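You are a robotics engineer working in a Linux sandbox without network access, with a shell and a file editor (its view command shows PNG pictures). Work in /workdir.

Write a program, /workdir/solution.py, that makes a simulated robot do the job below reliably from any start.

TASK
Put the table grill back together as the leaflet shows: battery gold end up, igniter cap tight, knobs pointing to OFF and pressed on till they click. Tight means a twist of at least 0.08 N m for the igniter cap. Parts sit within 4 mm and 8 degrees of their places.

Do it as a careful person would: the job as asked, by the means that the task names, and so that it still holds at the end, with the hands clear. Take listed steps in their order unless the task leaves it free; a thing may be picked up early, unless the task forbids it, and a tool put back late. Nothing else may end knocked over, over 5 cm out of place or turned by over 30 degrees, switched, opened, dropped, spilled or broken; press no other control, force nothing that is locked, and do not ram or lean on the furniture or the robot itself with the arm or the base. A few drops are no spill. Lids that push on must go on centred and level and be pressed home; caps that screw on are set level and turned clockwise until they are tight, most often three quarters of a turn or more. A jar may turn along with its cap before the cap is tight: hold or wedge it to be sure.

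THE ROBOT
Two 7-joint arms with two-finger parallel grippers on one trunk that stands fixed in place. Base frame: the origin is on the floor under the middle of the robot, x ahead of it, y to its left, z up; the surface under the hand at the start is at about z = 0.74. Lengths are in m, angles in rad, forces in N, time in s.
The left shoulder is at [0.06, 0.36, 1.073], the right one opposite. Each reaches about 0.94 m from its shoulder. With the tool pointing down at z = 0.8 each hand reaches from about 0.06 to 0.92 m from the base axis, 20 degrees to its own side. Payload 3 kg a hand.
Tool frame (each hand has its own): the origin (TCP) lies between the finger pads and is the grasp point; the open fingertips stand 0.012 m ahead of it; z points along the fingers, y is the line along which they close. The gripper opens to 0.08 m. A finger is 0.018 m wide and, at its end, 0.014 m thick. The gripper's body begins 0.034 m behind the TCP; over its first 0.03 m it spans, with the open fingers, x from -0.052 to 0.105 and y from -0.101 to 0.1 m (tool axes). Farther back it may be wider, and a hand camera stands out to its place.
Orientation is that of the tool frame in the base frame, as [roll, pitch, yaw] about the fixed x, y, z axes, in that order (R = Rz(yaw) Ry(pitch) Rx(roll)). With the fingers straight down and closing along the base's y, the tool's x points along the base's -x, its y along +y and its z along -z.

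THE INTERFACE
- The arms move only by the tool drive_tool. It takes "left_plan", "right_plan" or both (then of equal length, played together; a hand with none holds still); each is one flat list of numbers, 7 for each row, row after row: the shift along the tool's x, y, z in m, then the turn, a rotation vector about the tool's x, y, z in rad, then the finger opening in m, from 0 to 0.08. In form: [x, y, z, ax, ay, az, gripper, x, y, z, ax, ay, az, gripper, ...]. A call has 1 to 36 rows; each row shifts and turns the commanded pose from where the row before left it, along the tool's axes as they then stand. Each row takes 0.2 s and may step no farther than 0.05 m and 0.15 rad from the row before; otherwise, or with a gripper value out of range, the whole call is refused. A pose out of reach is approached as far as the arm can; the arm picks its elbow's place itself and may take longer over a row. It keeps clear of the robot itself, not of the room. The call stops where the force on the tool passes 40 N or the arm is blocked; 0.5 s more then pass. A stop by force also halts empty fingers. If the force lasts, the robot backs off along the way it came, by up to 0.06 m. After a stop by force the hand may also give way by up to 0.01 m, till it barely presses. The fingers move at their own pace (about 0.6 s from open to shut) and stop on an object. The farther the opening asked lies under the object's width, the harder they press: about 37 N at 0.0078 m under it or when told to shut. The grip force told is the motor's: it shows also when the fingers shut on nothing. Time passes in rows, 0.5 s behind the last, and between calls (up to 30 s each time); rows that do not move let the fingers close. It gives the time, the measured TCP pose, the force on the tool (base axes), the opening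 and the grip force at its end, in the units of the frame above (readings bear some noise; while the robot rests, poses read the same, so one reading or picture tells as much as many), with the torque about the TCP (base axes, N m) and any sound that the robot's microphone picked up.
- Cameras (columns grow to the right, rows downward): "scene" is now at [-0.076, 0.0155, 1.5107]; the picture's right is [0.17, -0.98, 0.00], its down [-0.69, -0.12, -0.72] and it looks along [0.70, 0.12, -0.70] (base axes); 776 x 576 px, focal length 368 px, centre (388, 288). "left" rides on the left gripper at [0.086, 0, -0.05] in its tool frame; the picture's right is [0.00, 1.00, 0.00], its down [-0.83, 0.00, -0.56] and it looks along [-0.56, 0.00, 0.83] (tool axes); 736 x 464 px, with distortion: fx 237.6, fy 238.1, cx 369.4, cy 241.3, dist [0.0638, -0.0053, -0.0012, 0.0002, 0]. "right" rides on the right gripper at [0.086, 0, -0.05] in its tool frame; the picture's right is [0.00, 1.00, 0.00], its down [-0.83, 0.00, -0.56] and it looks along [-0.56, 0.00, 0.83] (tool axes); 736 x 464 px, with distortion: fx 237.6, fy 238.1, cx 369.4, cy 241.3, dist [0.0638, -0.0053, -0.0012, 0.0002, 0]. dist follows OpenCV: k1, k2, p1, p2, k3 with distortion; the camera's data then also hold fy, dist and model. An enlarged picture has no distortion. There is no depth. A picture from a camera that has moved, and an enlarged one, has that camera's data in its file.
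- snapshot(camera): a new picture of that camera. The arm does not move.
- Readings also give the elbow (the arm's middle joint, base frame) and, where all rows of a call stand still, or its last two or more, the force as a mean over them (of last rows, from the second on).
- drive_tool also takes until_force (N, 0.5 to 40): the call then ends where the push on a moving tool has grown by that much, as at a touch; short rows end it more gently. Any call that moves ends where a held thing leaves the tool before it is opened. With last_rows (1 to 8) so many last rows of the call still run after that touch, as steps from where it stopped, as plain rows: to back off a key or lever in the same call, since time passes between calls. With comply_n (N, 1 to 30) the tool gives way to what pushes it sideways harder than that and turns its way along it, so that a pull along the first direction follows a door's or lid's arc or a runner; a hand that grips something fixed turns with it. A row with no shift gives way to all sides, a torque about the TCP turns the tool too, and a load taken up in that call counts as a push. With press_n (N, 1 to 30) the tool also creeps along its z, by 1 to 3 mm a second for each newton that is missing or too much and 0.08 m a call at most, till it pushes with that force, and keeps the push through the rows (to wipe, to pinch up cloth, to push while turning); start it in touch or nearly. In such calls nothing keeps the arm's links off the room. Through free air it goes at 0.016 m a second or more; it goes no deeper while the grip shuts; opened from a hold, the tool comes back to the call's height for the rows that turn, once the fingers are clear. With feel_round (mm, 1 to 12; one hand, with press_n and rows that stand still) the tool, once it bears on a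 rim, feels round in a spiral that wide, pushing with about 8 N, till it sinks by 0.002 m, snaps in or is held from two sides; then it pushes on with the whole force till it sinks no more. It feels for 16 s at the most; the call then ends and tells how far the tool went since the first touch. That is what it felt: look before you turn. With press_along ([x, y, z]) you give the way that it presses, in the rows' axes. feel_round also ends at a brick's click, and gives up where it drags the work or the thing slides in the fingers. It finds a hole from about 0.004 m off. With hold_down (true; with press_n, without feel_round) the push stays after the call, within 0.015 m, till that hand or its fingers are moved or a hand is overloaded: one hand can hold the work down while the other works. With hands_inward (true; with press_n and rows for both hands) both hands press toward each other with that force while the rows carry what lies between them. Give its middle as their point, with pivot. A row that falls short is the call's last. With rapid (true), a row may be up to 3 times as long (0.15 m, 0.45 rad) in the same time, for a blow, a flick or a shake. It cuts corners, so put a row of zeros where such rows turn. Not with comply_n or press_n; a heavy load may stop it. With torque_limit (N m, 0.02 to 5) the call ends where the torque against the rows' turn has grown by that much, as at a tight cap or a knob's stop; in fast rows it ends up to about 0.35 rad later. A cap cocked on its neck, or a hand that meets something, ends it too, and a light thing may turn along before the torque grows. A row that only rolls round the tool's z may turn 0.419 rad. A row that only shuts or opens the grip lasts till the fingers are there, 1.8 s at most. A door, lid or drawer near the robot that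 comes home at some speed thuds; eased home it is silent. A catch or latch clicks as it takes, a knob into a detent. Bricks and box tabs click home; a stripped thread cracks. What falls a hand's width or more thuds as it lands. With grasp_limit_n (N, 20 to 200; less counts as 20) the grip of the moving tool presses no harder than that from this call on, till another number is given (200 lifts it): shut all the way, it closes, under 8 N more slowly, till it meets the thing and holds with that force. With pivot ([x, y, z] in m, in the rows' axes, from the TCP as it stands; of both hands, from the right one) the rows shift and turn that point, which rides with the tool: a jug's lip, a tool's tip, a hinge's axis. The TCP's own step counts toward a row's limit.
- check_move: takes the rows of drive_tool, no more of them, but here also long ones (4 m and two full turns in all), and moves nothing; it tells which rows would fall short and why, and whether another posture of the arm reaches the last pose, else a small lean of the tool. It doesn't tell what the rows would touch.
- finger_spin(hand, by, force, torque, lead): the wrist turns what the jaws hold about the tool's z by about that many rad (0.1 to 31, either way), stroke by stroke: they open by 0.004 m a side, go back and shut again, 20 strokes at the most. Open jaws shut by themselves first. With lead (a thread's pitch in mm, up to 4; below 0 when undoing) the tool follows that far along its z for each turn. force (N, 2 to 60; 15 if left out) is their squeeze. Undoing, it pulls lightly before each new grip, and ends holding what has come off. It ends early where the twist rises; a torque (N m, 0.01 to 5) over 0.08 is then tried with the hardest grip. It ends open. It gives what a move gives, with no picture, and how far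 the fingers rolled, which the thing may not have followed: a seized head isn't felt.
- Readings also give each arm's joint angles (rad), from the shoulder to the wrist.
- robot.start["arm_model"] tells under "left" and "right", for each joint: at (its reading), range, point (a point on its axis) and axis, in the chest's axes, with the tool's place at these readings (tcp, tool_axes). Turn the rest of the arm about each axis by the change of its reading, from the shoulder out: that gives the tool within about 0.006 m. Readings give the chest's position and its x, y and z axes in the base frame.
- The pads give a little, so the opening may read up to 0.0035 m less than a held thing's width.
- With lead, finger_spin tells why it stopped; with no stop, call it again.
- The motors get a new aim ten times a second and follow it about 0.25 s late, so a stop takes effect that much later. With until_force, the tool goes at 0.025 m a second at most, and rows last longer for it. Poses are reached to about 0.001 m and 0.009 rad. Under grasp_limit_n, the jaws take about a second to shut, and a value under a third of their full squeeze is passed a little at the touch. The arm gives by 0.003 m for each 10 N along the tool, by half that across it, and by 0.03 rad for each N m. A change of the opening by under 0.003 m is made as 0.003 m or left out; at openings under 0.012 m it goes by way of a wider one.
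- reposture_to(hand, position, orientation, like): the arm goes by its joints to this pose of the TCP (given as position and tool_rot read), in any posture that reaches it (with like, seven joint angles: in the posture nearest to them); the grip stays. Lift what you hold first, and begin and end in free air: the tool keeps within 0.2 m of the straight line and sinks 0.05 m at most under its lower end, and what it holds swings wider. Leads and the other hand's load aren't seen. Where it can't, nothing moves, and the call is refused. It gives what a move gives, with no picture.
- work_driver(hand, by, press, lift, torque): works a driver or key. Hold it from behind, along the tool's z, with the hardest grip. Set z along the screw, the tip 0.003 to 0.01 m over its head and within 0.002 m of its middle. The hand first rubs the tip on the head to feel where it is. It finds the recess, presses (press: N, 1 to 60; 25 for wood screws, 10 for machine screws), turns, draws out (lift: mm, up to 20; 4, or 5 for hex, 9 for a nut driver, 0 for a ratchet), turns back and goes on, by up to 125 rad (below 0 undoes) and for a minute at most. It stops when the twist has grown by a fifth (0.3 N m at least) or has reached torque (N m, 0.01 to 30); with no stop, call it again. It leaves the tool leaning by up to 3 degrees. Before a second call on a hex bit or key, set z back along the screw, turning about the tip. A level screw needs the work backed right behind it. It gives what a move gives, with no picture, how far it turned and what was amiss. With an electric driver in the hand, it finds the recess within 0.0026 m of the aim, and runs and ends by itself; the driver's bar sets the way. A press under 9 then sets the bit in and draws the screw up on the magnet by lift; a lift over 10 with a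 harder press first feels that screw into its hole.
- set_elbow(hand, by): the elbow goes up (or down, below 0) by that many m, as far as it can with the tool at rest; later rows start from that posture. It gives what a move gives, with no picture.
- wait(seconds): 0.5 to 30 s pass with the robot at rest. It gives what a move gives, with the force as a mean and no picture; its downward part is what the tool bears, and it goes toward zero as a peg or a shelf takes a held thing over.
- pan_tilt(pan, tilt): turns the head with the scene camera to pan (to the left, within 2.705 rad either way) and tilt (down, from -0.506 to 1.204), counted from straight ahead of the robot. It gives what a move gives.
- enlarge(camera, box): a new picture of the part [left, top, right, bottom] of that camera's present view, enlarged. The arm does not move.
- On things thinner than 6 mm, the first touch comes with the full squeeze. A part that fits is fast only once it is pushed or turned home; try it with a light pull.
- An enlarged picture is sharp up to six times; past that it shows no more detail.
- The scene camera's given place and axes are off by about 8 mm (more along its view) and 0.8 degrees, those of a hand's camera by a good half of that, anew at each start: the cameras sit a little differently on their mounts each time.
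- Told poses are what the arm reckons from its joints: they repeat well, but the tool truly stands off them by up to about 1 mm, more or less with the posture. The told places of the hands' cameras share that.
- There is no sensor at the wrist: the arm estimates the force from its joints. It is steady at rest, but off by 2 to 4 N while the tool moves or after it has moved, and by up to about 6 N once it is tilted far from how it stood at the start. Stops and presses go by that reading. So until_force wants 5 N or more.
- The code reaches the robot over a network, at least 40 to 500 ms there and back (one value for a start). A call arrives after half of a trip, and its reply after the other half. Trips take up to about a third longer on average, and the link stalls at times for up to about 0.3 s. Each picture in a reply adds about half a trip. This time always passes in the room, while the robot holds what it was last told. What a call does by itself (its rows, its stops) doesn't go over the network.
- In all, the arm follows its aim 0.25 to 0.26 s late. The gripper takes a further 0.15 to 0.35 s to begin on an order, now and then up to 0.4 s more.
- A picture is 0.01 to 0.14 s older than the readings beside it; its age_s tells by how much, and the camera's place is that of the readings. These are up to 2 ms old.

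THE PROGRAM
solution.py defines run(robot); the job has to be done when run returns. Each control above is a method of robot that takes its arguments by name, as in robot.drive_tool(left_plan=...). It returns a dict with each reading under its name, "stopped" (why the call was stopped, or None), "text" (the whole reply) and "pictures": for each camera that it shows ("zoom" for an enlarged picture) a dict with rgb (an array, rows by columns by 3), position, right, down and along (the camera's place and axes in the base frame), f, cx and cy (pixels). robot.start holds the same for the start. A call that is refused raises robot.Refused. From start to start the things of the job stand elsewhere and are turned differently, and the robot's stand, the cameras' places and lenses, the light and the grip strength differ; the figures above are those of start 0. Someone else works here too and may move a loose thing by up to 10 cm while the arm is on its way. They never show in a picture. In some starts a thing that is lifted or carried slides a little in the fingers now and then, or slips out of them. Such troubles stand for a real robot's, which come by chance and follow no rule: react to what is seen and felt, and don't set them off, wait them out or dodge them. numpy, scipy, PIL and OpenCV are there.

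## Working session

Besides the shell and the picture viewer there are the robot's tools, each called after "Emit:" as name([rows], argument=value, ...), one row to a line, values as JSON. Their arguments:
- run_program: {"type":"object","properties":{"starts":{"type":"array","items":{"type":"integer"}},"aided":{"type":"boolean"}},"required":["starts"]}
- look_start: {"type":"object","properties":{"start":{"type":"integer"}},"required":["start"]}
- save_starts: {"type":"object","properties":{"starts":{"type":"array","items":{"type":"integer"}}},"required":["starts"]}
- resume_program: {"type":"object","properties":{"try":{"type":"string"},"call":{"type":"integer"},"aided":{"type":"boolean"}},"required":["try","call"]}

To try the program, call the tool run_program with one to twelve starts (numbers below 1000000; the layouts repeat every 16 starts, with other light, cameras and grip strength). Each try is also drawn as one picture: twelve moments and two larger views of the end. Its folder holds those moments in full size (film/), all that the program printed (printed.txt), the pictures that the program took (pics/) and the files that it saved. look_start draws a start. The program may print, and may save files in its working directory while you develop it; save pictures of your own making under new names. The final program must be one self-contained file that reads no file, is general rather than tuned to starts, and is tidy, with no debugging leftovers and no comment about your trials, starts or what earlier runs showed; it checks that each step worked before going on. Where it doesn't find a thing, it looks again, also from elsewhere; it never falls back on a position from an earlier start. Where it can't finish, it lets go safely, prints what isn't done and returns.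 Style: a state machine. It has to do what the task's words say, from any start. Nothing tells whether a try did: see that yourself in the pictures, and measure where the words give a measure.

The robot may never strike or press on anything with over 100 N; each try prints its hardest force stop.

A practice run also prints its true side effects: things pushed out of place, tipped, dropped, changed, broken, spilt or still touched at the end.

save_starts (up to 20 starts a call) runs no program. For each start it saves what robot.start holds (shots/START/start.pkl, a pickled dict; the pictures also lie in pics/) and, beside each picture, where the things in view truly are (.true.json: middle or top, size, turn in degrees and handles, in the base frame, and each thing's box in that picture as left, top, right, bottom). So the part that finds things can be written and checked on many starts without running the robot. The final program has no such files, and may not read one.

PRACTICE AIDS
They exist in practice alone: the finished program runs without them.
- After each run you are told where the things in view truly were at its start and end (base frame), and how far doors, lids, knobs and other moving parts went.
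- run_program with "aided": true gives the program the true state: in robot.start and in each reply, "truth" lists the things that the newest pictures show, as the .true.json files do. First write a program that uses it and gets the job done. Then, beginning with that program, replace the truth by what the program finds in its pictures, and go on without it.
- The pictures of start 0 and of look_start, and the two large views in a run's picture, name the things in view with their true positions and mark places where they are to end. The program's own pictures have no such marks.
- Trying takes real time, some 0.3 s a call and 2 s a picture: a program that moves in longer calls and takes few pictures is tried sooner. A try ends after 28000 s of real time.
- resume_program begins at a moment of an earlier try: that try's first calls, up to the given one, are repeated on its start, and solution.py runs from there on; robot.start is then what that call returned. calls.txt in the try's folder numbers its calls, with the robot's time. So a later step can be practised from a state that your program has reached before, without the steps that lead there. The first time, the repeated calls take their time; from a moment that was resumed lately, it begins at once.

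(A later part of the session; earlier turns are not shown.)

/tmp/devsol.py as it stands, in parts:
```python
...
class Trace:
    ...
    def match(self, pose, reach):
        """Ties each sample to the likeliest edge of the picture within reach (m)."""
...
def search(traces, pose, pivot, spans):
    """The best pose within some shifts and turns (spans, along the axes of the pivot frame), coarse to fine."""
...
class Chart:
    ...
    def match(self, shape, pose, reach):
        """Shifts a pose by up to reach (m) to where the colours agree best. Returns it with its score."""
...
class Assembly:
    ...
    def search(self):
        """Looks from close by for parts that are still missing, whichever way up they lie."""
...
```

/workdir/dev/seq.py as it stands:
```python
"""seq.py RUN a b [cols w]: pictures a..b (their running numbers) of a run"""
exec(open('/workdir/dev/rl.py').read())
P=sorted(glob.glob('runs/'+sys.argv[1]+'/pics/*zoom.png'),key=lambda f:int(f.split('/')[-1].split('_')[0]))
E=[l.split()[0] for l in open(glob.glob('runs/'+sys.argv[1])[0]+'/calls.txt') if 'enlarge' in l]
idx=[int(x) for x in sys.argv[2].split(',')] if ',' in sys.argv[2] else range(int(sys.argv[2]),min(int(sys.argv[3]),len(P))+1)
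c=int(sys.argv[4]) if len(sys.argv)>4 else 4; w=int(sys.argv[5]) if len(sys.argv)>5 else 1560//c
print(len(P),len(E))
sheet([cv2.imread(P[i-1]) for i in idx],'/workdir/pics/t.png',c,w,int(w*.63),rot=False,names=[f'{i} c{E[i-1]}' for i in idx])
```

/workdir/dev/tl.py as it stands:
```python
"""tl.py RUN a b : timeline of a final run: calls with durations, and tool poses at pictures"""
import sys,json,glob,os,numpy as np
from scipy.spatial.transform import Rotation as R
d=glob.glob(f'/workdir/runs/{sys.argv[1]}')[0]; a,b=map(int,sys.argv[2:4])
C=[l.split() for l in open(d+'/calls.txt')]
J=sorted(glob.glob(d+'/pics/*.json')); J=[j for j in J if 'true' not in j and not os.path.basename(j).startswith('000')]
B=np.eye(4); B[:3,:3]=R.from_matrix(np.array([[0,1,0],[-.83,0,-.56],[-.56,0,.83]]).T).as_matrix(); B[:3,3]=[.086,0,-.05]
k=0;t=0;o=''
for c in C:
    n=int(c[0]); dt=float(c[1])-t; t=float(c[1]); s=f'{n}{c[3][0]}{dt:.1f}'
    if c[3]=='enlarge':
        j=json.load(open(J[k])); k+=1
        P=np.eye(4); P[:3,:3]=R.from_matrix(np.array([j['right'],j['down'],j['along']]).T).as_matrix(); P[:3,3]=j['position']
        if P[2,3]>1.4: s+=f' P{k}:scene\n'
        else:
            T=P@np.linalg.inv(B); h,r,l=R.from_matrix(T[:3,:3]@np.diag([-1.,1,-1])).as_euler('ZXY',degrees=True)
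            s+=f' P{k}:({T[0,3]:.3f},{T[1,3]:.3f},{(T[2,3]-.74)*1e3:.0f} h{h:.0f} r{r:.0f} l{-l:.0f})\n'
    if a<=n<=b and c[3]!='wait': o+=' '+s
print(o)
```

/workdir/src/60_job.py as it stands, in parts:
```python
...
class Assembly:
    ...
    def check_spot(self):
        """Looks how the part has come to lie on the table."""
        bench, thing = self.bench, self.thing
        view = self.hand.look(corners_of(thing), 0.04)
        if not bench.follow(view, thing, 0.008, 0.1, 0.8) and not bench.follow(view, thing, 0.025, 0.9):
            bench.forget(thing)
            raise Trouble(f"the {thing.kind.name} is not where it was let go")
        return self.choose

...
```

View /workdir/pics/t.png

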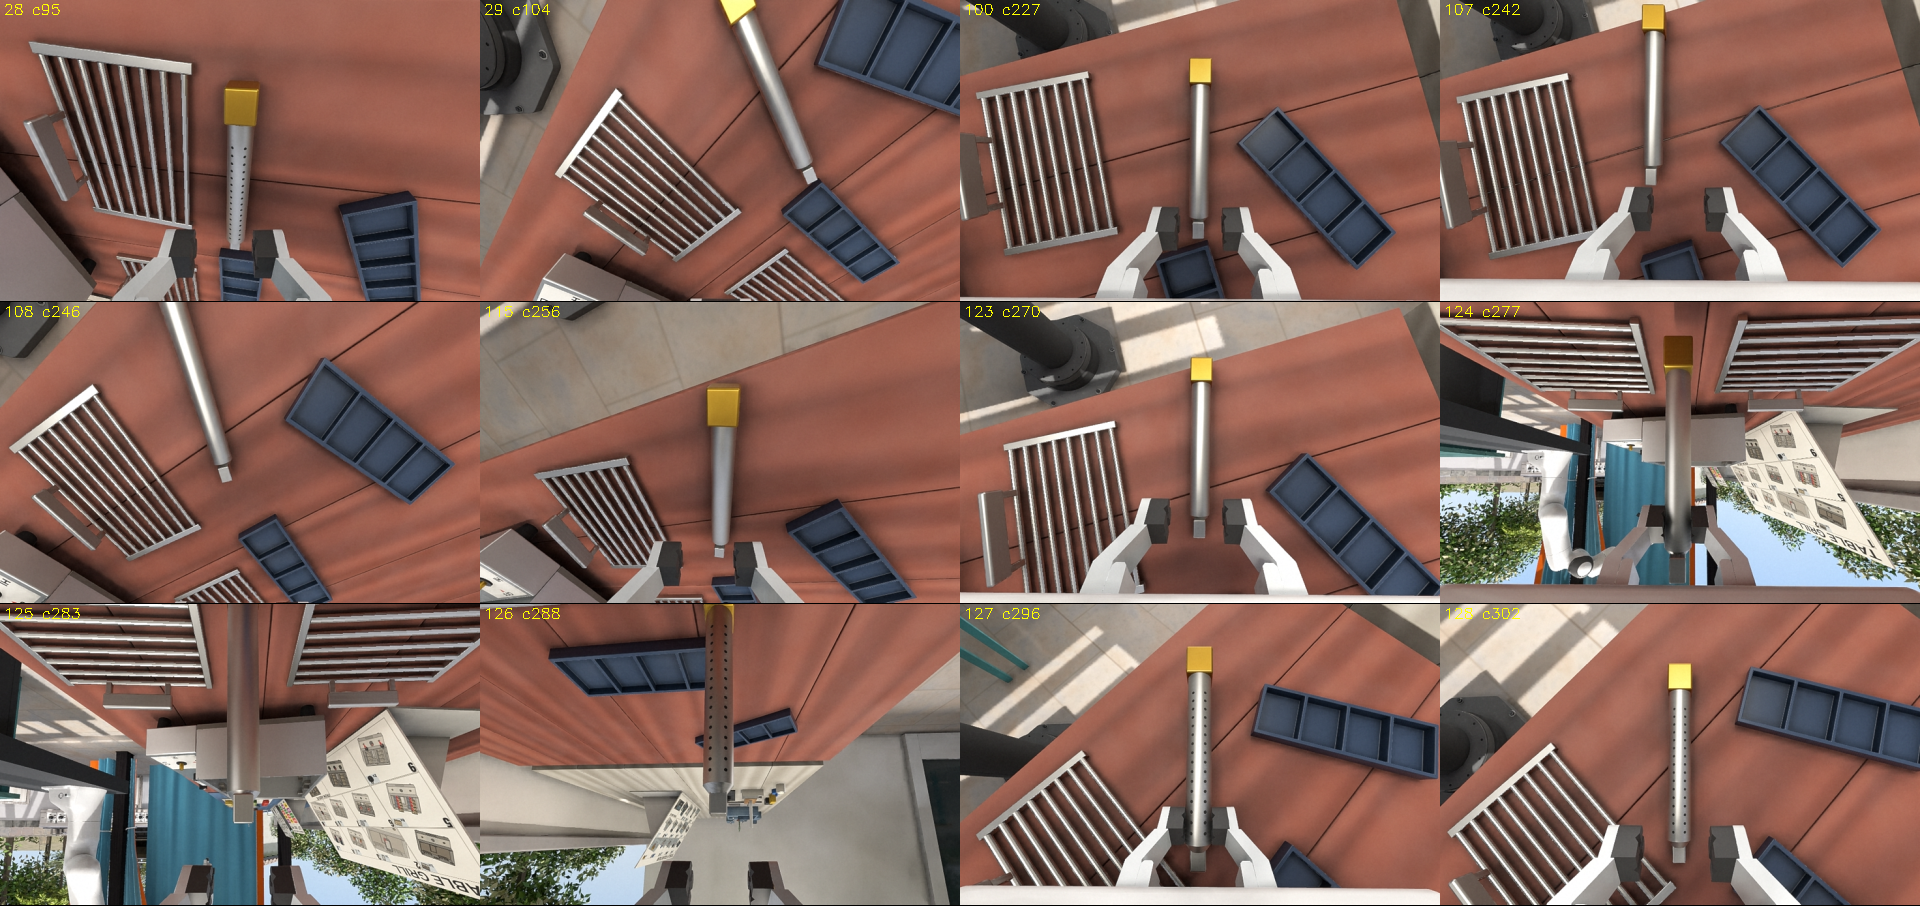

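```bash
cd /workdir; sed -n 80,120p dev/hooks.py; cat > /tmp/sl.py <<'E'
import glob,re
for f in sorted(glob.glob('/workdir/runs/0*/log.txt')):
    L=open(f).read().split('\n'); mv=''
    for i,l in enumerate(L):
        if l.startswith('  MOVE'): mv=l[7:]
        if l.startswith('SLIDE after'):
            seg=[]
            for m in L[i+1:]:
                if re.match(r'[A-Z_]+ after',m): break
                if re.match(r'  c\d+',m): seg.append(m)
            stop=[re.search(r'stopped in row (\d+).*?at (\d+) N',s) for s in seg]
            zs=' '.join(re.search(r'z=(\S+) w=(\S+)',s).expand(r'\1/\2').replace('/0.0','') for s in seg[:4])
            print(f.split('/')[3],re.sub(r'->.*','',mv)[:60],'|',zs,'STOP' if any(stop) else '')
E
python3 /tmp/sl.py > /tmp/sl.txt; grep grate /tmp/sl.txt; awk '{print $2}' /tmp/sl.txt | sort | uniq -c; grep -v grate /tmp/sl.txt | grep STOP
```

```text
        job.scene.mount = s["mounts"]["scene"]
        for n, h in job.hands.items(): h.camera.mount, h.opening = s["mounts"][n], s["openings"][n]
        job.find_grill = job.choose
    try:
        job.run()
        g = job.bench.grill.pose
        job.scene.look(corners_of(job.bench.grill), 0.02); job.scene.look(apply(g, [[-0.086, 0.09, 0.07], [-0.086, -0.09, 0.07], [-0.2, 0, 0]]), 0.01)
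        if AFTER: AFTER(job)
    except Exception as e: traceback.print_exc(file=_L); _L.flush(); raise SystemExit(f"crash: {e!r}")
    finally:
        _STATES.append(_snap(job)); pickle.dump(dict(truth=_TRUTH, fits=_FITS, calls=_CALLS, states=_STATES), open("dev.pkl", "wb"))
009_start4 grate l w0 l3 r5 x-56 (0.858,0.249 h-68 c0.8) | 24.3 20.0 20.0 75.4 
009_start7 grate l w0 l-0 r0 x0 (0.656,0.315 h-49 c0.0) | 20.7 19.0 19.0 73.5 
013_start0 grate l w0 l-0 r0 x-55 (0.800,0.388 h-73 c0.0) | 22.2 19.1 18.8 78.7 
013_start1 grate l w0 l-0 r0 x0 (0.821,0.429 h-55 c0.2) | 22.2 18.9 19.2 77.4 
013_start2 grate l w0 l6 r10 x-58 (0.872,0.267 h-66 c0.6) | 23.8 20.7 20.9 80.4 
013_start5 grate l w0 l-0 r0 x0 (0.669,0.318 h-64 c0.0) | 22.3 19.3 19.5 79.7 
013_start5 grate l w0 l-0 r0 x-55 (0.833,0.335 h-47 c0.3) | 22.7 19.4 19.3 78.7 
013_start8 grate l w0 l-0 r0 x-55 (0.798,0.353 h-46 c0.0) | 22.6 19.2 19.0 77.3 
014_start17 grate l w0 l-0 r0 x-0 (0.820,0.429 h-55 c0.1) | 20.3 18.6 18.7 78.1 
014_start18 grate l w0 l6 r10 x-58 (0.871,0.267 h-66 c0.5) | 23.6 21.2 21.2 81.7 
014_start21 grate l w0 l-0 r0 x0 (0.670,0.319 h-64 c0.0) | 22.3 18.8 18.7 79.7 
014_start21 grate l w0 l-0 r0 x-55 (0.834,0.335 h-47 c0.4) | 22.1 18.4 18.5 78.6 
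014_start22 grate l w0 l4 r4 x-56 (0.855,0.248 h-53 c0.7) | 23.2 19.9 19.8 78.5 
014_start24 grate l w0 l-0 r0 x-55 (0.797,0.353 h-46 c0.0) | 21.7 19.0 18.9 80.1 
014_start25 grate l w0 l-0 r0 x-0 (0.635,0.427 h-53 c0.0) | 19.8 18.6 18.7 81.1 
014_start28 grate l w0 l-0 r0 x0 (0.822,0.372 h-44 c0.1) | 22.6 19.5 19.5 79.8 STOP
014_start29 grate l w0 l-0 r0 x-55 (0.796,0.369 h-44 c0.0) | 21.1 19.3 19.2 79.9 
014_start30 grate l w0 l-0 r0 x0 (0.612,0.410 h-55 c0.0) | 24.1 19.4 19.2 81.0 
014_start31 grate l w0 l-0 r0 x0 (0.675,0.322 h-49 c0.0) | 22.4 18.7 18.7 80.1 
018_start40 grate l w0 l-0 r0 x-55 (0.801,0.355 h-45 c0.0) | 21.7 21.6 18.9 18.9 
018_start41 grate l w0 l-0 r0 x0 (0.633,0.425 h-54 c0.0) | 22.2 21.4 18.3 18.3 
018_start43 grate l w0 l-0 r0 x0 (0.673,0.317 h-49 c0.0) | 22.0 22.1 18.7 18.7 
018_start43 grate l w0 l-0 r0 x-55 (0.839,0.306 h-64 c0.6) | 21.4 21.4 18.9 18.7 
018_start45 grate l w0 l-0 r0 x-55 (0.796,0.370 h-44 c0.0) | 22.7 23.2 19.8 19.7 
018_start47 grate l w0 l-0 r0 x0 (0.673,0.322 h-49 c0.0) | 21.9 20.5 18.2 18.2 
018_start48 grate l w0 l-0 r0 x-55 (0.805,0.389 h-73 c0.0) | 21.5 21.5 18.7 18.6 
018_start49 grate l w0 l-0 r0 x0 (0.822,0.429 h-55 c0.2) | 23.1 23.3 20.0 20.0 
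018_start51 grate l w0 l-0 r0 x-55 (0.814,0.381 h-58 c0.0) | 19.3 19.5 18.9 18.8 
020_start44 grate l w0 l-0 r0 x0 (0.822,0.370 h-44 c0.1) | 21.3 19.8 19.8 19.7 
020_start46 grate l w0 l-0 r0 x0 (0.612,0.412 h-55 c0.0) | 22.4 18.5 18.4 18.3 
020_start48 grate l w0 l-0 r0 x-55 (0.797,0.389 h-73 c0.0) | 21.7 18.7 18.6 18.8 
020_start50 grate l w0 l6 r10 x-58 (0.871,0.270 h-66 c0.5) | 23.0 20.7 20.6 20.9 
025_start5010 grate l w0 l6 r10 x-58 (0.873,0.268 h-66 c0.6) | 21.8 20.3 20.1 20.1 
025_start5015 grate l w0 l-0 r0 x0 (0.657,0.315 h-49 c0.0) | 22.1 19.3 19.2 19.1 
025_start5015 grate l w0 l-0 r0 x-55 (0.804,0.317 h-48 c0.0) | 21.2 19.5 19.5 19.3 
025_start5028 grate l w0 l3 r5 x-56 (0.857,0.249 h-68 c0.8) | 23.7 19.9 19.8 19.8 
025_start5030 grate l w0 l4 r4 x-56 (0.853,0.248 h-53 c0.6) | 23.5 19.9 19.9 20.1 
025_start5040 grate l w0 l-0 r0 x-55 (0.799,0.389 h-73 c0.0) | 20.7 18.5 18.5 18.5 
025_start5045 grate l w0 l-0 r0 x0 (0.671,0.318 h-64 c0.0) | 20.7 19.3 19.3 19.6 
025_start5045 grate l w0 l-0 r0 x-55 (0.835,0.334 h-47 c0.4) | 21.2 19.3 19.3 19.5 
027_start52 grate l w0 l3 r12 x-58 (0.856,0.248 h-83 c0.2) | 24.1 21.8 21.8 21.6 
027_start53 grate l w0 l-0 r0 x0 (0.669,0.319 h-64 c0.0) | 22.2 18.6 18.6 18.6 
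027_start53 grate l w0 l-0 r0 x-55 (0.833,0.335 h-47 c0.4) | 22.2 18.6 18.6 18.7 
027_start54 grate l w0 l4 r4 x-56 (0.856,0.247 h-53 c0.8) | 23.3 20.1 20.0 20.1 
027_start55 grate l w0 l-0 r0 x0 (0.657,0.316 h-49 c0.0) | 22.1 18.5 18.5 18.6 
027_start55 grate l w0 l-0 r0 x0 (0.672,0.307 h-50 c0.0) | 21.4 18.9 18.5 18.4 
027_start56 grate l w0 l-0 r0 x-55 (0.800,0.353 h-46 c0.0) | 22.4 19.0 18.9 18.8 
027_start57 grate l w0 l-0 r0 x0 (0.635,0.427 h-53 c0.0) | 22.2 18.6 18.6 18.9 
027_start57 grate l w0 l-0 r0 x0 (0.640,0.425 h-54 c0.0) | 20.8 18.9 18.8 19.1 STOP
027_start59 grate l w0 l-0 r0 x0 (0.673,0.319 h-49 c0.0) | 22.3 18.9 18.9 18.8 
027_start59 grate l w0 l-0 r0 x-55 (0.839,0.309 h-64 c0.6) | 22.4 18.9 18.9 18.8 
027_start60 grate l w0 l-0 r0 x0 (0.821,0.373 h-44 c0.1) | 22.1 18.6 18.5 18.5 
027_start61 grate l w0 l-0 r0 x-55 (0.798,0.369 h-44 c0.0) | 21.1 18.6 18.6 18.7 
027_start62 grate l w0 l-0 r0 x0 (0.612,0.412 h-55 c0.0) | 23.3 19.9 19.6 19.6 
027_start63 grate l w0 l-0 r0 x0 (0.674,0.322 h-49 c0.0) | 22.2 18.9 18.8 18.9 
028_start44 grate l w0 l-0 r0 x0 (0.822,0.370 h-44 c0.1) | 22.9 19.7 19.7 19.8 
029_start5123 grate l w0 l-0 r0 x-55 (0.814,0.382 h-58 c0.0) | 22.0 18.8 18.8 18.9 
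029_start5128 grate l w0 l-0 r0 x-55 (0.798,0.353 h-46 c0.0) | 21.4 18.7 18.6 18.7 
029_start5129 grate l w0 l-0 r0 x0 (0.634,0.428 h-53 c0.0) | 22.5 18.9 18.8 19.0 
029_start5133 grate l w0 l-0 r0 x-55 (0.797,0.369 h-44 c0.0) | 23.8 19.3 19.1 19.1 
029_start5135 grate l w0 l-0 r0 x0 (0.675,0.322 h-49 c0.0) | 21.4 19.1 19.0 18.7 
031_start65 grate l w0 l-0 r0 x0 (0.820,0.430 h-55 c0.1) | 21.9 18.9 19.1 18.9 
031_start70 grate l w0 l4 r4 x-56 (0.853,0.250 h-53 c0.6) | 22.4 19.6 19.6 19.7 
031_start76 grate l w0 l-0 r0 x-0 (0.820,0.372 h-44 c0.1) | 22.8 18.9 18.9 18.9 
031_start77 grate l w0 l-0 r0 x-55 (0.798,0.369 h-44 c0.0) | 22.6 18.6 18.6 18.7 
031_start78 grate l w0 l-0 r0 x0 (0.610,0.411 h-55 c0.0) | 21.3 18.8 18.8 18.8 STOP
031_start79 grate l w0 l-0 r0 x-0 (0.676,0.321 h-49 c0.0) | 21.7 18.8 18.8 19.1 
031_start80 grate l w0 l-0 r0 x-55 (0.802,0.389 h-73 c0.0) | 23.6 18.9 18.8 18.9 
031_start81 grate l w0 l-0 r0 x0 (0.823,0.429 h-55 c0.2) | 22.6 18.9 18.8 19.2 
031_start82 grate l w0 l6 r10 x-58 (0.873,0.269 h-66 c0.6) | 24.1 20.5 20.6 20.8 
031_start83 grate l w0 l-0 r0 x-55 (0.813,0.383 h-58 c0.0) | 21.0 18.7 18.7 19.1 
031_start84 grate l w0 l3 r12 x-58 (0.857,0.248 h-83 c0.2) | 24.1 22.0 21.9 21.9 
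032_start110 grate l w0 l-0 r0 x-0 (0.612,0.411 h-55 c0.0) | 21.0 18.9/10.0 18.9 18.9/0.1 STOP
032_start85 grate l w0 l-0 r0 x0 (0.670,0.320 h-64 c0.0) | 23.3 19.1 19.0 19.1 
032_start85 grate l w0 l-0 r0 x-55 (0.834,0.336 h-47 c0.4) | 22.8 19.1 18.8 18.7 
032_start86 grate l w0 l4 r4 x-56 (0.857,0.248 h-53 c0.8) | 22.8 19.8 19.8 19.9 
032_start87 grate l w0 l-0 r0 x0 (0.655,0.315 h-49 c0.0) | 21.9 18.7 18.7 18.8 
032_start87 grate l w0 l-0 r0 x-55 (0.799,0.317 h-48 c0.0) | 22.3 18.7 18.7 18.8 
032_start88 grate l w0 l-0 r0 x-55 (0.797,0.353 h-46 c0.0) | 19.5 19.3/0.7 18.9/0.3 19.2/0.1 STOP
032_start89 grate l w0 l-0 r0 x0 (0.635,0.426 h-53 c0.0) | 22.9 18.2 18.1 18.2 
032_start91 grate l w0 l-0 r0 x0 (0.672,0.317 h-49 c0.0) | 22.3 18.8 18.8 19.0 
032_start91 grate l w0 l-0 r0 x-55 (0.838,0.306 h-64 c0.6) | 22.9 18.8 18.8 18.9 
032_start92 grate l w0 l-0 r0 x-0 (0.821,0.373 h-44 c0.1) | 21.9 18.8 18.8 19.0 
032_start93 grate l w0 l-0 r0 x-55 (0.798,0.369 h-44 c0.0) | 21.7 19.0 19.0 19.1 
032_start94 grate l w0 l-0 r0 x-0 (0.612,0.410 h-55 c0.0) | 20.9 18.8 18.4 18.3 
032_start95 grate l w0 l-0 r0 x-0 (0.674,0.322 h-49 c0.0) | 21.7 18.5 18.5 18.6 
     36 briquette
      2 burner
     86 grate
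013_start5 briquette r w0 l5 r-16 x-4 (0.825,-0.077 h139 c0.9) | 41.3 39.3 39.5/4.6 102.2 STOP
013_start6 briquette r w0 l-12 r6 x-1 (0.780,-0.177 h-77 c0.2) | 39.8 38.6 38.6 102.5 STOP
```

```bash
cd /workdir; python3 dev/tl.py 034_start115 320 751 | sed 's/e0\.[0-9] //; s/r-\?0 //; s/l-\?0)/)/; s/0\.\([0-9][0-9][0-9]\)/\1/g' | awk 'NF>3' | cut -c1-150; python3 dev/tl.py 034_start115 1 80 | sed 's/e0\.[0-9] //; s/r-\?0 //; s/l-\?0)/)/; s/0\.\([0-9][0-9][0-9]\)/\1/g' | grep -v scene
```

```text
 320P132:(793,103,124 h8 r-8 l5)
 321d5.5 323P133:(779,162,168 h-105 )
 324d7.3 326P134:(719,612,79 h30 l6)
 327d3.2 328d2.9 329d1.9 330d1.7 331d4.5 333P135:(794,101,125 h9 l5)
 336d3.2 337d2.5 338d1.6 339d1.9 341P137:(792,101,135 h9 l6)
 342d5.2 344P138:(829,482,79 h4 l5)
 345d3.3 346d2.9 347d1.9 348d1.9 349d3.7 351P139:(777,213,124 h9 l5)
 354d3.2 355d1.8 356d1.6 357d1.9 359P141:(776,213,142 h9 l5)
 360d6.2 362P142:(750,059,168 h-135 )
 363d9.5 365P143:(619,-139,85 h-9 l15)
 366d3.5 367d2.9 368d1.5 369d1.7 370d3.7 372P144:(840,109,132 h9 l16)
 375d3.1 376d2.3 377d1.4 378d1.9 380P146:(841,108,148 h9 l16)
 381d6.8 383P147:(592,-032,84 h-8 l5)
 384d3.3 385d2.9 386d1.5 387d1.8 388d3.3 390P148:(805,102,123 h9 l6)
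 393d2.8 394d2.3 395d1.4 396d1.9 398P150:(804,102,145 h9 r1 l6)
 399d6.4 401P151:(683,-142,85 h-5 l16)
 402d3.4 403d2.9 404d2.2 405d1.9 406d3.9 408P152:(825,220,132 h9 l15)
 411d3.0 412d2.5 413d1.4 414d1.9 416P154:(827,220,148 h8 l16)
 417d7.8 418r1.8 419d6.6 421P155:(838,-106,87 h-6 l15)
 422d3.4 423d3.1 424d2.1 425d1.9 426d3.0 428P156:(739,092,133 h9 l16)
 431d3.1 432d2.1 433d1.7 434d1.9 436P158:(739,092,149 h9 r1 l17)
 437d7.3 439P159:(751,-100,86 h88 )
 440d3.5 441d3.0 442d1.4 443d1.9 444d2.9 446P160:(717,-120,54 h60 )
 447d2.0 448d3.0 449d1.5 450d1.9 452P161:(716,-121,87 h60 )
 453d7.9 454d7.1 456P162:(710,-117,84 h-30 l15)
 457d3.2 458d3.2 459d1.9 460d1.8 461d5.6 463P163:(722,204,131 h-172 l15)
 466d3.1 467d2.3 468d1.8 469d1.9 471P165:(722,204,149 h-172 l19)
 472s4.5 473d6.5 474r1.7 475d6.4 477P166:(695,-041,87 h58 l10)
 478d3.5 479d2.8 480d2.0 481d1.6 482d3.2 483d1.7 484d2.8 485d1.8 486d1.8 488P167:(701,-122,88 h20 l10)
 489d6.7 490d7.1 492P168:(701,-123,91 h-30 l15)
 493d3.5 494d2.9 495d2.0 496d1.7 497d3.2 499P169:(773,098,127 h9 l16)
 502d2.7 503d2.5 504d1.8 505d2.0 507P171:(773,099,148 h9 l16)
 508d7.0 509d6.5 511P172:(754,-032,88 h120 l10)
 512d3.5 513d3.2 514d1.5 515d1.7 516d3.7 518P173:(717,-101,56 h60 l10)
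 519d2.0 520d2.9 521d1.4 522d1.8 524P174:(716,-103,91 h60 l11)
 525d6.6 526d7.1 528P175:(716,-102,86 h-30 l15)
 529d3.2 530d2.8 531d2.1 532d1.9 533d3.6 535P176:(755,211,126 h8 l15)
 538d2.8 539d2.5 540d1.4 541d1.8 543P178:(758,210,148 h9 l14)
 544d6.2 545d6.4 547P179:(825,-024,88 h80 l35)
 548d3.2 549d2.9 550d1.5 551d1.8 552d2.9 554P180:(716,-103,57 h75 l35)
 555d2.0 556d2.9 557d1.5 558d1.9 560P181:(717,-104,90 h75 l36)
 561d6.6 562d7.1 564P182:(719,-100,86 h-15 l15)
 565d3.3 566d3.0 567d2.3 568d1.6 569d3.7 571P183:(793,217,127 h9 l15)
 574d2.9 575d2.6 576d1.7 577d1.9 579P185:(795,217,147 h9 l16)
 580d5.9 582P186:(754,096,180 h-120 )
 583d4.9 585P187:(789,178,170 h-135 )
 586d4.4 588P188:(771,121,179 h165 )
 589d8.4 591P189:(614,322,93 h-2 l5)
 592d3.3 593d3.1 594d1.3 595d1.9 596d3.7 598P190:(776,049,154 h9 l5)
 601d2.3 602d2.6 603d2.0 604d1.9 606P192:(777,050,185 h8 l6)
 607d9.5 609P193:(817,382,84 h-58 )
 610d4.1 611d2.0 612d2.9 613d2.2 614d2.5 615d2.2 616d2.0 618P194:(670,465,80 h-58 )
 619d4.6 621P195:(731,408,93 h3 )
 622d3.3 623d2.8 624d1.3 625d2.0 626d6.3 628P196:(762,259,152 h-172 )
 631d2.2 632d2.7 633d1.5 634d1.8 636P198:(762,260,183 h-172 )
 637d8.9 639P199:(802,265,200 h60 )
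 640d8.7 642P200:(741,065,192 h-150 )
 643d7.3 644r1.9 645d5.7 647P201:(730,-274,121 h45 l5)
 648d3.6 649d3.0 650d1.5 651d1.7 652d4.0 654P202:(657,136,155 h9 l5)
 657d2.5 658d5.3 659d1.8 660d1.9 662P204:(657,136,156 h8 l5)
 663d5.1 665P205:(667,-332,91 h45 )
 666d3.3 667d2.9 668d2.0 669d1.9 670d4.3 672P206:(659,136,133 h38 l1)
 675d2.3 676d2.5 677d3.0 678d1.9 679d1.3 680f7.8 681d3.2 682f8.4 683d3.3 684f7.8 685d3.3 686f7.8 687d3.3 688f7.7 689d3.3 690f7.8 691d3.4 692f7.8 693d3
 709d4.6 711P209:(595,-227,91 h36 )
 712d3.5 713d2.8 714d1.5 715d1.7 716d3.5 718P210:(670,061,133 h9 )
 721d2.5 722d1.9 723d2.9 724d2.9 725d2.8 726d2.4 727d1.9 729P212:(668,061,136 h8 l1)
 730d6.6 732P213:(801,-230,93 h128 l-20)
 733d3.2 734d3.3 735d1.4 736d1.7 737d4.4 739P214:(640,212,133 h-171 l-20)
 742d2.4 743d2.1 744d2.8 745d6.1 746d3.0 747d1.9 748d1.9 750P216:(644,213,144 h-171 r-1 l-21)
 6d8.4 8P2:(695,152,181 h40 )
 10P3:(695,152,181 h40 )
 11d4.0 13P4:(696,149,181 h-12 l20)
 14d4.4 16P5:(694,147,180 h-74 )
 17d5.7 18r1.8 19d7.3 21P6:(645,124,179 h-40 l1)
 23P7:(645,124,179 h-40 l1)
 24d4.0 26P8:(645,125,181 h11 l20)
 27d4.3 29P9:(645,126,180 h74 )
 39d8.2 41P17:(880,-218,90 h-1 l20)
 42d3.5 43d3.1 44d1.6 45d2.1 46d5.5 48P18:(671,-235,53 h135 l20)
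 49d1.8 50d2.8 51d1.3 52d1.9 54P19:(671,-236,90 h135 l22)
 55d6.6 56r2.3 57d7.4 59P20:(648,-215,86 h-45 l15)
 60d3.6 61d2.9 62d1.8 63d1.9 64d3.9 66P21:(773,155,127 h8 l15)
 68P22:(773,155,127 h8 l15)
 69d4.1 70d1.9 71d1.5 72d2.0 74P23:(775,155,124 h8 l16)
 75d7.6 77P24:(627,518,82 h1 r8 )
 78d3.4 79d3.1 80d1.5
```

```bash
cd /workdir; for r in 032_start85 032_start91 032_start93 031_start83 031_start67 029_start5123; do echo == $r; grep -A14 "PRESS_KNOB_ON" runs/$r/log.txt | grep "^  c" | sed 's/ [a-z]* joints allow.*\]//; s/ e1.* j3=[-0-9.]*//; s/  */ /g' | grep -v "until_force" | cut -c1-120; done
```

```text
== 032_start85
 c535 t1175 r 10 {'press_n': 8} z=89.6 w=11.5 F [-2. -1.7 7.9] 
 c536 t1178 r 10 {'press_n': 18} z=89.4 w=11.5 F [-5.9 -4.7 17.7] 
 c537 t1180 r 10 {'press_n': 30} z=88.3 w=11.5 F [-11.7 -8. 30.1] | heard: snap
 c538 t1183 r 1 z=88.3 w=17.4 F [-1.2 1.2 -1. ] 
 c539 t1184 r 5 z=136.4 w=17.4 F [ 0.4 -0.3 -0.3] 
 c556 t1212 r 10 {'press_n': 8} z=90.2 w=11.1 F [ 0.1 -2.6 9. ] 
 c557 t1215 r 10 {'press_n': 18} z=90.1 w=11.1 F [-3.1 -3.8 18. ] 
 c558 t1218 r 10 {'press_n': 30} z=88.9 w=11.5 F [ -8.1 -10. 30. ] | heard: snap
 c559 t1220 r 1 z=88.7 w=17.0 F [0.8 1. 0.8] 
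 c560 t1221 r 5 z=135.1 w=17.0 F [ 0.1 0.3 -1.1] 
== 032_start91
 c599 t1520 r 10 {'press_n': 8} z=87.1 w=11.2 F [-4. -1. 7.3] 
 c600 t1523 r 10 {'press_n': 18} z=86.8 w=11.2 F [-8.7 -3.6 17.9] 
 c601 t1526 r 10 {'press_n': 30} z=85.4 w=11.6 F [-14.9 -8.6 30.1] | heard: snap
 c602 t1528 r 1 z=85.4 w=17.2 F [ 0.2 0.7 -0.4] 
 c603 t1530 r 5 z=133.2 w=17.2 F [ 1.2 1.2 -0.9] 
 c620 t1567 r 10 {'press_n': 8} z=90.6 w=11.2 F [-2. -1.7 2.7] 
 c621 t1570 r 10 {'press_n': 18} z=90.3 w=11.2 F [-5.5 -6.5 18.5] 
 c622 t1573 r 10 {'press_n': 30} z=89.0 w=11.2 F [-12.6 -12.1 29.9] | heard: snap
 c623 t1576 r 1 z=88.9 w=17.2 F [0.6 0.8 0.6] 
 c624 t1578 r 5 z=136.2 w=17.2 F [ 0.7 1.3 -0.2] 
== 032_start93
 c536 t1210 r 10 {'press_n': 8} z=89.0 w=11.2 F [-1.9 -2.8 8. ] 
 c537 t1213 r 10 {'press_n': 18} z=88.7 w=11.2 F [-6.8 -6.2 18. ] 
 c538 t1215 r 10 {'press_n': 30} z=87.8 w=11.2 F [-10.7 -8.6 30.4] | heard: snap
 c539 t1218 r 1 z=87.7 w=17.3 F [-0.8 -1.3 -0.3] 
 c540 t1219 r 5 z=133.7 w=17.3 F [-0.4 -1.7 1.8] 
 c557 t1250 r 10 {'press_n': 8} z=89.9 w=11.2 F [-1.1 0.5 7.2] 
 c558 t1252 r 10 {'press_n': 18} z=89.8 w=11.2 F [-3.7 -4.3 17.8] 
 c559 t1255 r 10 {'press_n': 30} z=88.7 w=11.2 F [-9.1 -9.7 30.9] | heard: snap
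 c560 t1257 r 1 z=88.7 w=17.0 F [-1.6 -0.1 2.4] 
 c561 t1259 r 5 z=134.8 w=17.0 F [-0.3 -2.1 1.1] 
== 031_start83
 c515 t1156 r 10 {'press_n': 8} z=88.5 w=11.2 F [-1.7 -2.2 7.4] 
 c516 t1159 r 10 {'press_n': 18} z=88.4 w=11.2 F [-5.1 -5.5 19. ] 
 c517 t1162 r 10 {'press_n': 30} z=87.4 w=11.2 F [-10.1 -8.6 29.3] | heard: snap
 c518 t1164 r 1 z=87.4 w=17.3 F [-0.2 -0.7 1.7] 
 c519 t1165 r 5 z=135.4 w=17.3 F [ 1. -0.7 0.8] 
 c536 t1197 r 10 {'press_n': 8} z=91.7 w=11.2 F [ 0.3 -2.9 7.4] 
 c537 t1200 r 10 {'press_n': 18} z=91.5 w=11.2 F [-2.9 -6.4 16.6] 
 c538 t1202 r 10 {'press_n': 30} z=90.5 w=11.2 F [ -8.3 -12.1 30. ] | heard: snap
 c539 t1205 r 1 z=90.5 w=17.3 F [ 1.7 -0.3 2. ] 
 c540 t1206 r 5 z=137.1 w=17.3 F [1.4 0.4 0.6] 
== 031_start67
== 029_start5123
 c654 t1466 r 10 {'press_n': 8} z=89.0 w=11.2 F [ 0.9 -0.4 7.8] 
 c655 t1468 r 10 {'press_n': 18} z=88.9 w=11.2 F [-2.3 -1.8 17.6] 
 c656 t1471 r 10 {'press_n': 30} z=87.9 w=11.2 F [-12.2 -9.7 31.2] | heard: snap
 c657 t1473 r 1 z=87.8 w=17.3 F [0.9 1. 1.3] 
 c658 t1475 r 5 z=136.7 w=17.3 F [ 0.6 -0.2 0.1] 
 c675 t1505 r 10 {'press_n': 8} z=90.1 w=11.0 F [-1.1 -1.5 7.4] 
 c676 t1508 r 10 {'press_n': 18} z=89.9 w=11.0 F [-4.8 -5.9 18.6] 
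 c677 t1510 r 10 {'press_n': 30} z=88.9 w=11.0 F [-8.8 -9.9 29.5] | heard: snap
 c678 t1512 r 1 z=88.8 w=17.1 F [-0.2 -0.2 0.6] 
 c679 t1514 r 5 z=136.2 w=17.1 F [-0.6 2. 0.6] grep: runs/031_start67/log.txt: No such file or directory
```

```bash
cd /workdir; for r in 014 018 020 025 027 029 030 031 032 033 034; do for d in runs/${r}_*; do if ! grep -qs CHAOS $d/log.txt; then n=$(grep -E "has not arrived|has not come along|slipped|not where it was let go" $d/printed.txt | sed 's/: the /:/; s/ has not.*//; s/ is not where it was let go/-gone/' | uniq -c | awk '{$1=($1>1?$1"x":""); printf "%s;", $0}'); echo "${d#runs/} $n"; fi; done; done > /tmp/slips.txt; wc -l /tmp/slips.txt; awk 'NF>1' /tmp/slips.txt | sed 's/_start/_/' | paste - - - | cut -c1-200; sed -n 60,235p src/10_geometry.py
```

```text
101 /tmp/slips.txt
014_18  grasp:burner; carry:burner;	014_19  carry:briquette; grasp:briquette;	014_21  grasp:briquette; grasp:grate;
014_24  carry:briquette has slipped in the fingers;	014_29  grasp:grease cup; carry:grate; grasp:battery;	018_42  check_spot:grease cup-gone;
018_44 3x carry:grease cup has slipped in the fingers;	018_46  carry:burner;	018_47  grasp:tray;
018_50 3x carry:grease cup has slipped in the fingers; carry:burner has slipped in the fingers; carry:burner;	018_51  grasp:briquette; carry:briquette;	020_44  check_spot:briquette-gone;
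020_46 2x check_spot:briquette-gone;	020_50  carry:grate;	027_53  grasp:burner;
027_55  carry:grate;	027_57  carry:briquette; grasp:briquette; carry:grate;	027_62  grasp:burner; check_spot:briquette-gone;
027_63  carry:battery;	030_69  check_spot:briquette-gone;	030_71  grasp:grease cup;
030_72  carry:briquette;	030_73  carry:briquette; check_spot:briquette-gone;	030_74  grasp:briquette; carry:grate;
030_75  grasp:briquette;2x carry:briquette;	031_74  carry:grease cup;	031_78  check_spot:briquette-gone;
031_79  grasp:briquette;	032_86 2x grasp:briquette; grasp:grate;	032_91  carry:grease cup;
033_100 2x carry:burner; carry:burner has slipped in the fingers; carry:briquette;	033_107 2x grasp:briquette;	033_97  carry:burner;
034_112  grasp:briquette;	034_115  carry:burner;	034_117  grasp:tray; carry:tray;
034_118  grasp:briquette;	034_119  carry:grease cup;	
    return moved


def yaw_of(pose):
    return math.atan2(pose[1, 0], pose[0, 0])


def tilt_of(pose):
    return math.acos(np.clip(pose[2, 2], -1, 1))


def wrap(angle):
    return (angle + math.pi) % (2 * math.pi) - math.pi


def unit(vectors):
    return vectors / (np.linalg.norm(vectors, axis=-1, keepdims=True) + 1e-12)


def apart(a, b):
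    """Distance and angle between two poses."""
    twist = twist_of(inv(a) @ b)
    return np.linalg.norm(twist[:3]), np.linalg.norm(twist[3:])


def batches(array, size):
    """An array in pieces of up to that size, which take less memory to work on."""
    return np.array_split(array, len(array) // size + 1)


# ---------------------------------------------------------------- shapes (written in mm)

class Solid:
    """A convex body through a stack of outlines with equally many corners.

    traced says which edges pictures are matched with ("all", "top", "outline" or "none"), weight how much they count.
    """

    def __init__(self, rings, colour=STEEL, traced="all", weight=1.0):
        rings = np.array(rings, float) * MM
        self.colour, self.traced, self.weight, (self.levels, self.count) = colour, traced, weight, rings.shape[:2]
        self.corners = rings.reshape(-1, 3)
        self.middle = self.corners.mean(0)
        self.radius = np.linalg.norm(self.corners - self.middle, axis=1).max()
        low, high = rings[:-1], rings[1:]
        sides = np.cross(np.roll(low, -1, 1) - high, np.roll(high, -1, 1) - low).reshape(-1, 3)
        ends = [np.cross(ring, np.roll(ring, -1, 0)).sum(0) for ring in rings[[0, -1]]]
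        normals, anchors = unit(np.vstack([sides, ends])), np.vstack([*low, rings[0, 0], rings[-1, 0]])
        self.normals = normals * np.sign(((anchors - self.middle) * normals).sum(1))[:, None]
        self.offsets = (self.normals * anchors).sum(1)

    def edges(self):
        """Each traced edge as its two corners and its two faces."""
        n, top = self.count, self.levels - 1
        levels = {"none": [], "top": [top]}.get(self.traced, range(self.levels))
        for level, i in itertools.product(levels, range(n)):
            here = level * n + i
            yield here, level * n + (i + 1) % n, here - n if level else -2, here if level < top else -1
            if level < top:
                yield here, here + n, here, level * n + (i - 1) % n

    def surface(self, spacing):
        """Points all over the body, and the normals there."""
        rings, n = self.corners.reshape(self.levels, self.count, 3), self.count
        patches = [(rings[level, [i, (i + 1) % n]], rings[level + 1, [i, (i + 1) % n]], level * n + i)
                   for level in range(self.levels - 1) for i in range(n)]
        patches += [(rings[level, [i, i + 1]], rings[level, [n - 1 - i, n - 2 - i]], face)
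                    for level, face in ((0, -2), (-1, -1)) for i in range((n - 1) // 2)]
        points, normals = [], []
        for near, far, face in patches:
            rails = np.linspace(near, far, 1 + math.ceil(np.linalg.norm(far - near, axis=1).max() / spacing))
            width = np.linalg.norm(rails[:, 1] - rails[:, 0], axis=1).max()
            points.append(np.linspace(rails[:, 0], rails[:, 1], 1 + math.ceil(width / spacing)).reshape(-1, 3))
            normals.append(np.tile(self.normals[face], (len(points[-1]), 1)))
        points, normals = np.vstack(points), np.vstack(normals)
        kept = np.unique(np.rint(np.c_[points / (0.6 * spacing), normals]), axis=0, return_index=True)[1]
        return points[kept], normals[kept]

    def contains(self, points):
        return (points @ self.normals.T < self.offsets).all(1)

    def hides(self, points, eye):
        """Which of the points lie behind this body, seen from the eye."""
        rays, hidden = eye - points, np.zeros(len(points), bool)
        near = np.linalg.norm(np.cross(unit(rays), self.middle - points), axis=1) < self.radius
        rate = rays[near] @ self.normals.T + 1e-15
        cross = (self.offsets - 0.08 * MM - points[near] @ self.normals.T) / rate
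        enter = np.where(rate < 0, cross, 0).max(1, initial=0)
        hidden[near] = enter < np.where(rate > 0, cross, 1).min(1, initial=1)
        return hidden


def oblong(length, width, z, x=0.0, y=0.0, corner=0.0):
    """A level outline, with round corners if a radius is given."""
    points = []
    for quarter, (sx, sy) in enumerate([(1, 1), (-1, 1), (-1, -1), (1, -1)]):
        for angle in np.linspace(quarter, quarter + 1, 6 if corner else 1) * math.pi / 2:
            points.append([x + sx * (length / 2 - corner) + corner * math.cos(angle),
                           y + sy * (width / 2 - corner) + corner * math.sin(angle), z])
    return np.array(points)


def circle(radius, z, x=0.0, y=0.0, count=32):
    angles = np.arange(count) * 2 * math.pi / count
    return np.c_[x + radius * np.cos(angles), y + radius * np.sin(angles), np.full(count, z)]


def box(x0, x1, y0, y1, z0, z1, colour=STEEL, traced="all"):
    return Solid([oblong(abs(x1 - x0), abs(y1 - y0), z, (x0 + x1) / 2, (y0 + y1) / 2) for z in (z0, z1)],
                 colour, traced)


def post(profile, colour=STEEL, traced="all", x=0.0, y=0.0, count=32):
    """An upright round body from pairs of radius and height."""
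    return Solid([circle(radius, z, x, y, count) for radius, z in profile], colour, traced)


def rod(profile, y, z, count, weight):
    """A round body along x from pairs of radius and x."""
    return Solid([circle(radius, x, y, z, count)[:, [2, 0, 1]] for radius, x in profile], STEEL, "outline", weight)


class Shape:
    """A thing made of solids, with sample points along its edges."""

    def __init__(self, solids, spacing=1.5):
        self.solids, self.spacing = solids, spacing
        self.corners = np.vstack([solid.corners for solid in solids])
        rows, first = [], 0
        for number, solid in enumerate(solids):
            for a, b, face, other in solid.edges():
                n, m = solid.normals[face], solid.normals[other]
                sharp = n @ m < 0.9 and solid.traced != "outline"
                count = max(1, round(np.linalg.norm(solid.corners[a] - solid.corners[b]) / MM / spacing * solid.weight))
                rows += [[first + a, first + b, (k + 0.5) / count, sharp, number, *n, *m] for k in range(count)]
            first += len(solid.corners)
        self.rows = np.array(rows).reshape(-1, 11)
        points, n, m = self.samples()[0], self.rows[:, 5:8], self.rows[:, 8:]
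        free = np.ones(len(points), bool)
        for number, solid in enumerate(solids):
            for side in (n + m, n - m, m - n):
                free &= ~solid.contains(points + 0.15 * MM * unit(side)) | (self.rows[:, 4] == number)
        self.rows = self.rows[free]
        self.points, self.along = self.samples()
        self.low, self.high = self.corners.min(0), self.corners.max(0)
        self.middle = (self.low + self.high) / 2

    def moved(self, pose):
        return Shape([Solid(apply(pose, solid.corners).reshape(solid.levels, -1, 3) / MM,
                            solid.colour, solid.traced, solid.weight) for solid in self.solids], self.spacing)

    def samples(self):
        a, b = (self.corners[self.rows[:, k].astype(int)] for k in (0, 1))
        return a + (b - a) * self.rows[:, 2:3], unit(b - a)

    @functools.cache
    def surface(self, spacing):
        """Points all over the thing, with their normals and colours."""
        parts = [solid.surface(spacing) for solid in self.solids]
        colours = [np.full(len(points), solid.colour) for solid, (points, _) in zip(self.solids, parts)]
        return *map(np.vstack, zip(*parts)), np.concatenate(colours)

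    def hides(self, points, eye):
        hidden = np.zeros(len(points), bool)
        for solid in self.solids:
            hidden[~hidden] = solid.hides(points[~hidden], eye)
        return hidden

    def seen_from(self, eye):
        """The numbers of the samples that show as edges from there."""
        rays = unit(eye - self.points)
        a, b = (rays * self.rows[:, 5:8]).sum(1), (rays * self.rows[:, 8:]).sum(1)
        shown = (a * b < 0) | ((self.rows[:, 3] > 0) & (np.minimum(a, b) > 0.12))
        index = np.flatnonzero(shown & (np.abs((rays * self.along).sum(1)) < 0.96))
        return index[~self.hides(self.points[index], eye)]
```

```bash
cd /workdir; python3 dev/tl.py 034_start119 36 100 | grep -v scene; python3 dev/tl.py 034_start117 120 150| grep -v scene; python3 dev/seq.py 034_start119 17,18,25,26,34,42,22,21 0 4 480
```

```text
 39d7.9 41e0.3 P17:(0.775,-0.281,88 h-8 r-0 l10)
 42d3.7 43d2.8 44d1.9 45d1.8 46d1.8 48d4.7 50e0.3 P18:(0.805,-0.244,171 h90 r-0 l0)
 58d9.5 60e0.3 P25:(0.762,-0.224,92 h148 r25 l-7)
 62d5.7 64e0.4 P26:(0.767,-0.198,171 h30 r-0 l0)
 72d8.6 74e0.3 P33:(0.769,-0.231,99 h141 r26 l-12)
 76d8.2 78e0.3 P34:(0.746,-0.265,171 h-75 r0 l0)
 86d8.2 88e0.3 P41:(0.767,-0.234,89 h142 r0 l10)
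 90d3.0 92e0.3 P42:(0.741,-0.182,171 h105 r-0 l0)
 100d9.5
 125d6.7 127e0.3 P41:(0.793,0.566,80 h-15 r0 l10)
 128d3.2 129d3.0 130d1.9 131d1.9 132d4.7 134d4.8 136e0.3 P42:(0.780,0.605,170 h105 r-0 l0)
 144d4.3 146e0.3 P49:(0.787,0.564,171 h0 r0 l0)
 147d5.0 149e0.3 P50:(0.781,0.522,172 h-105 r-0 l0)
 150d7.2
209 209
```

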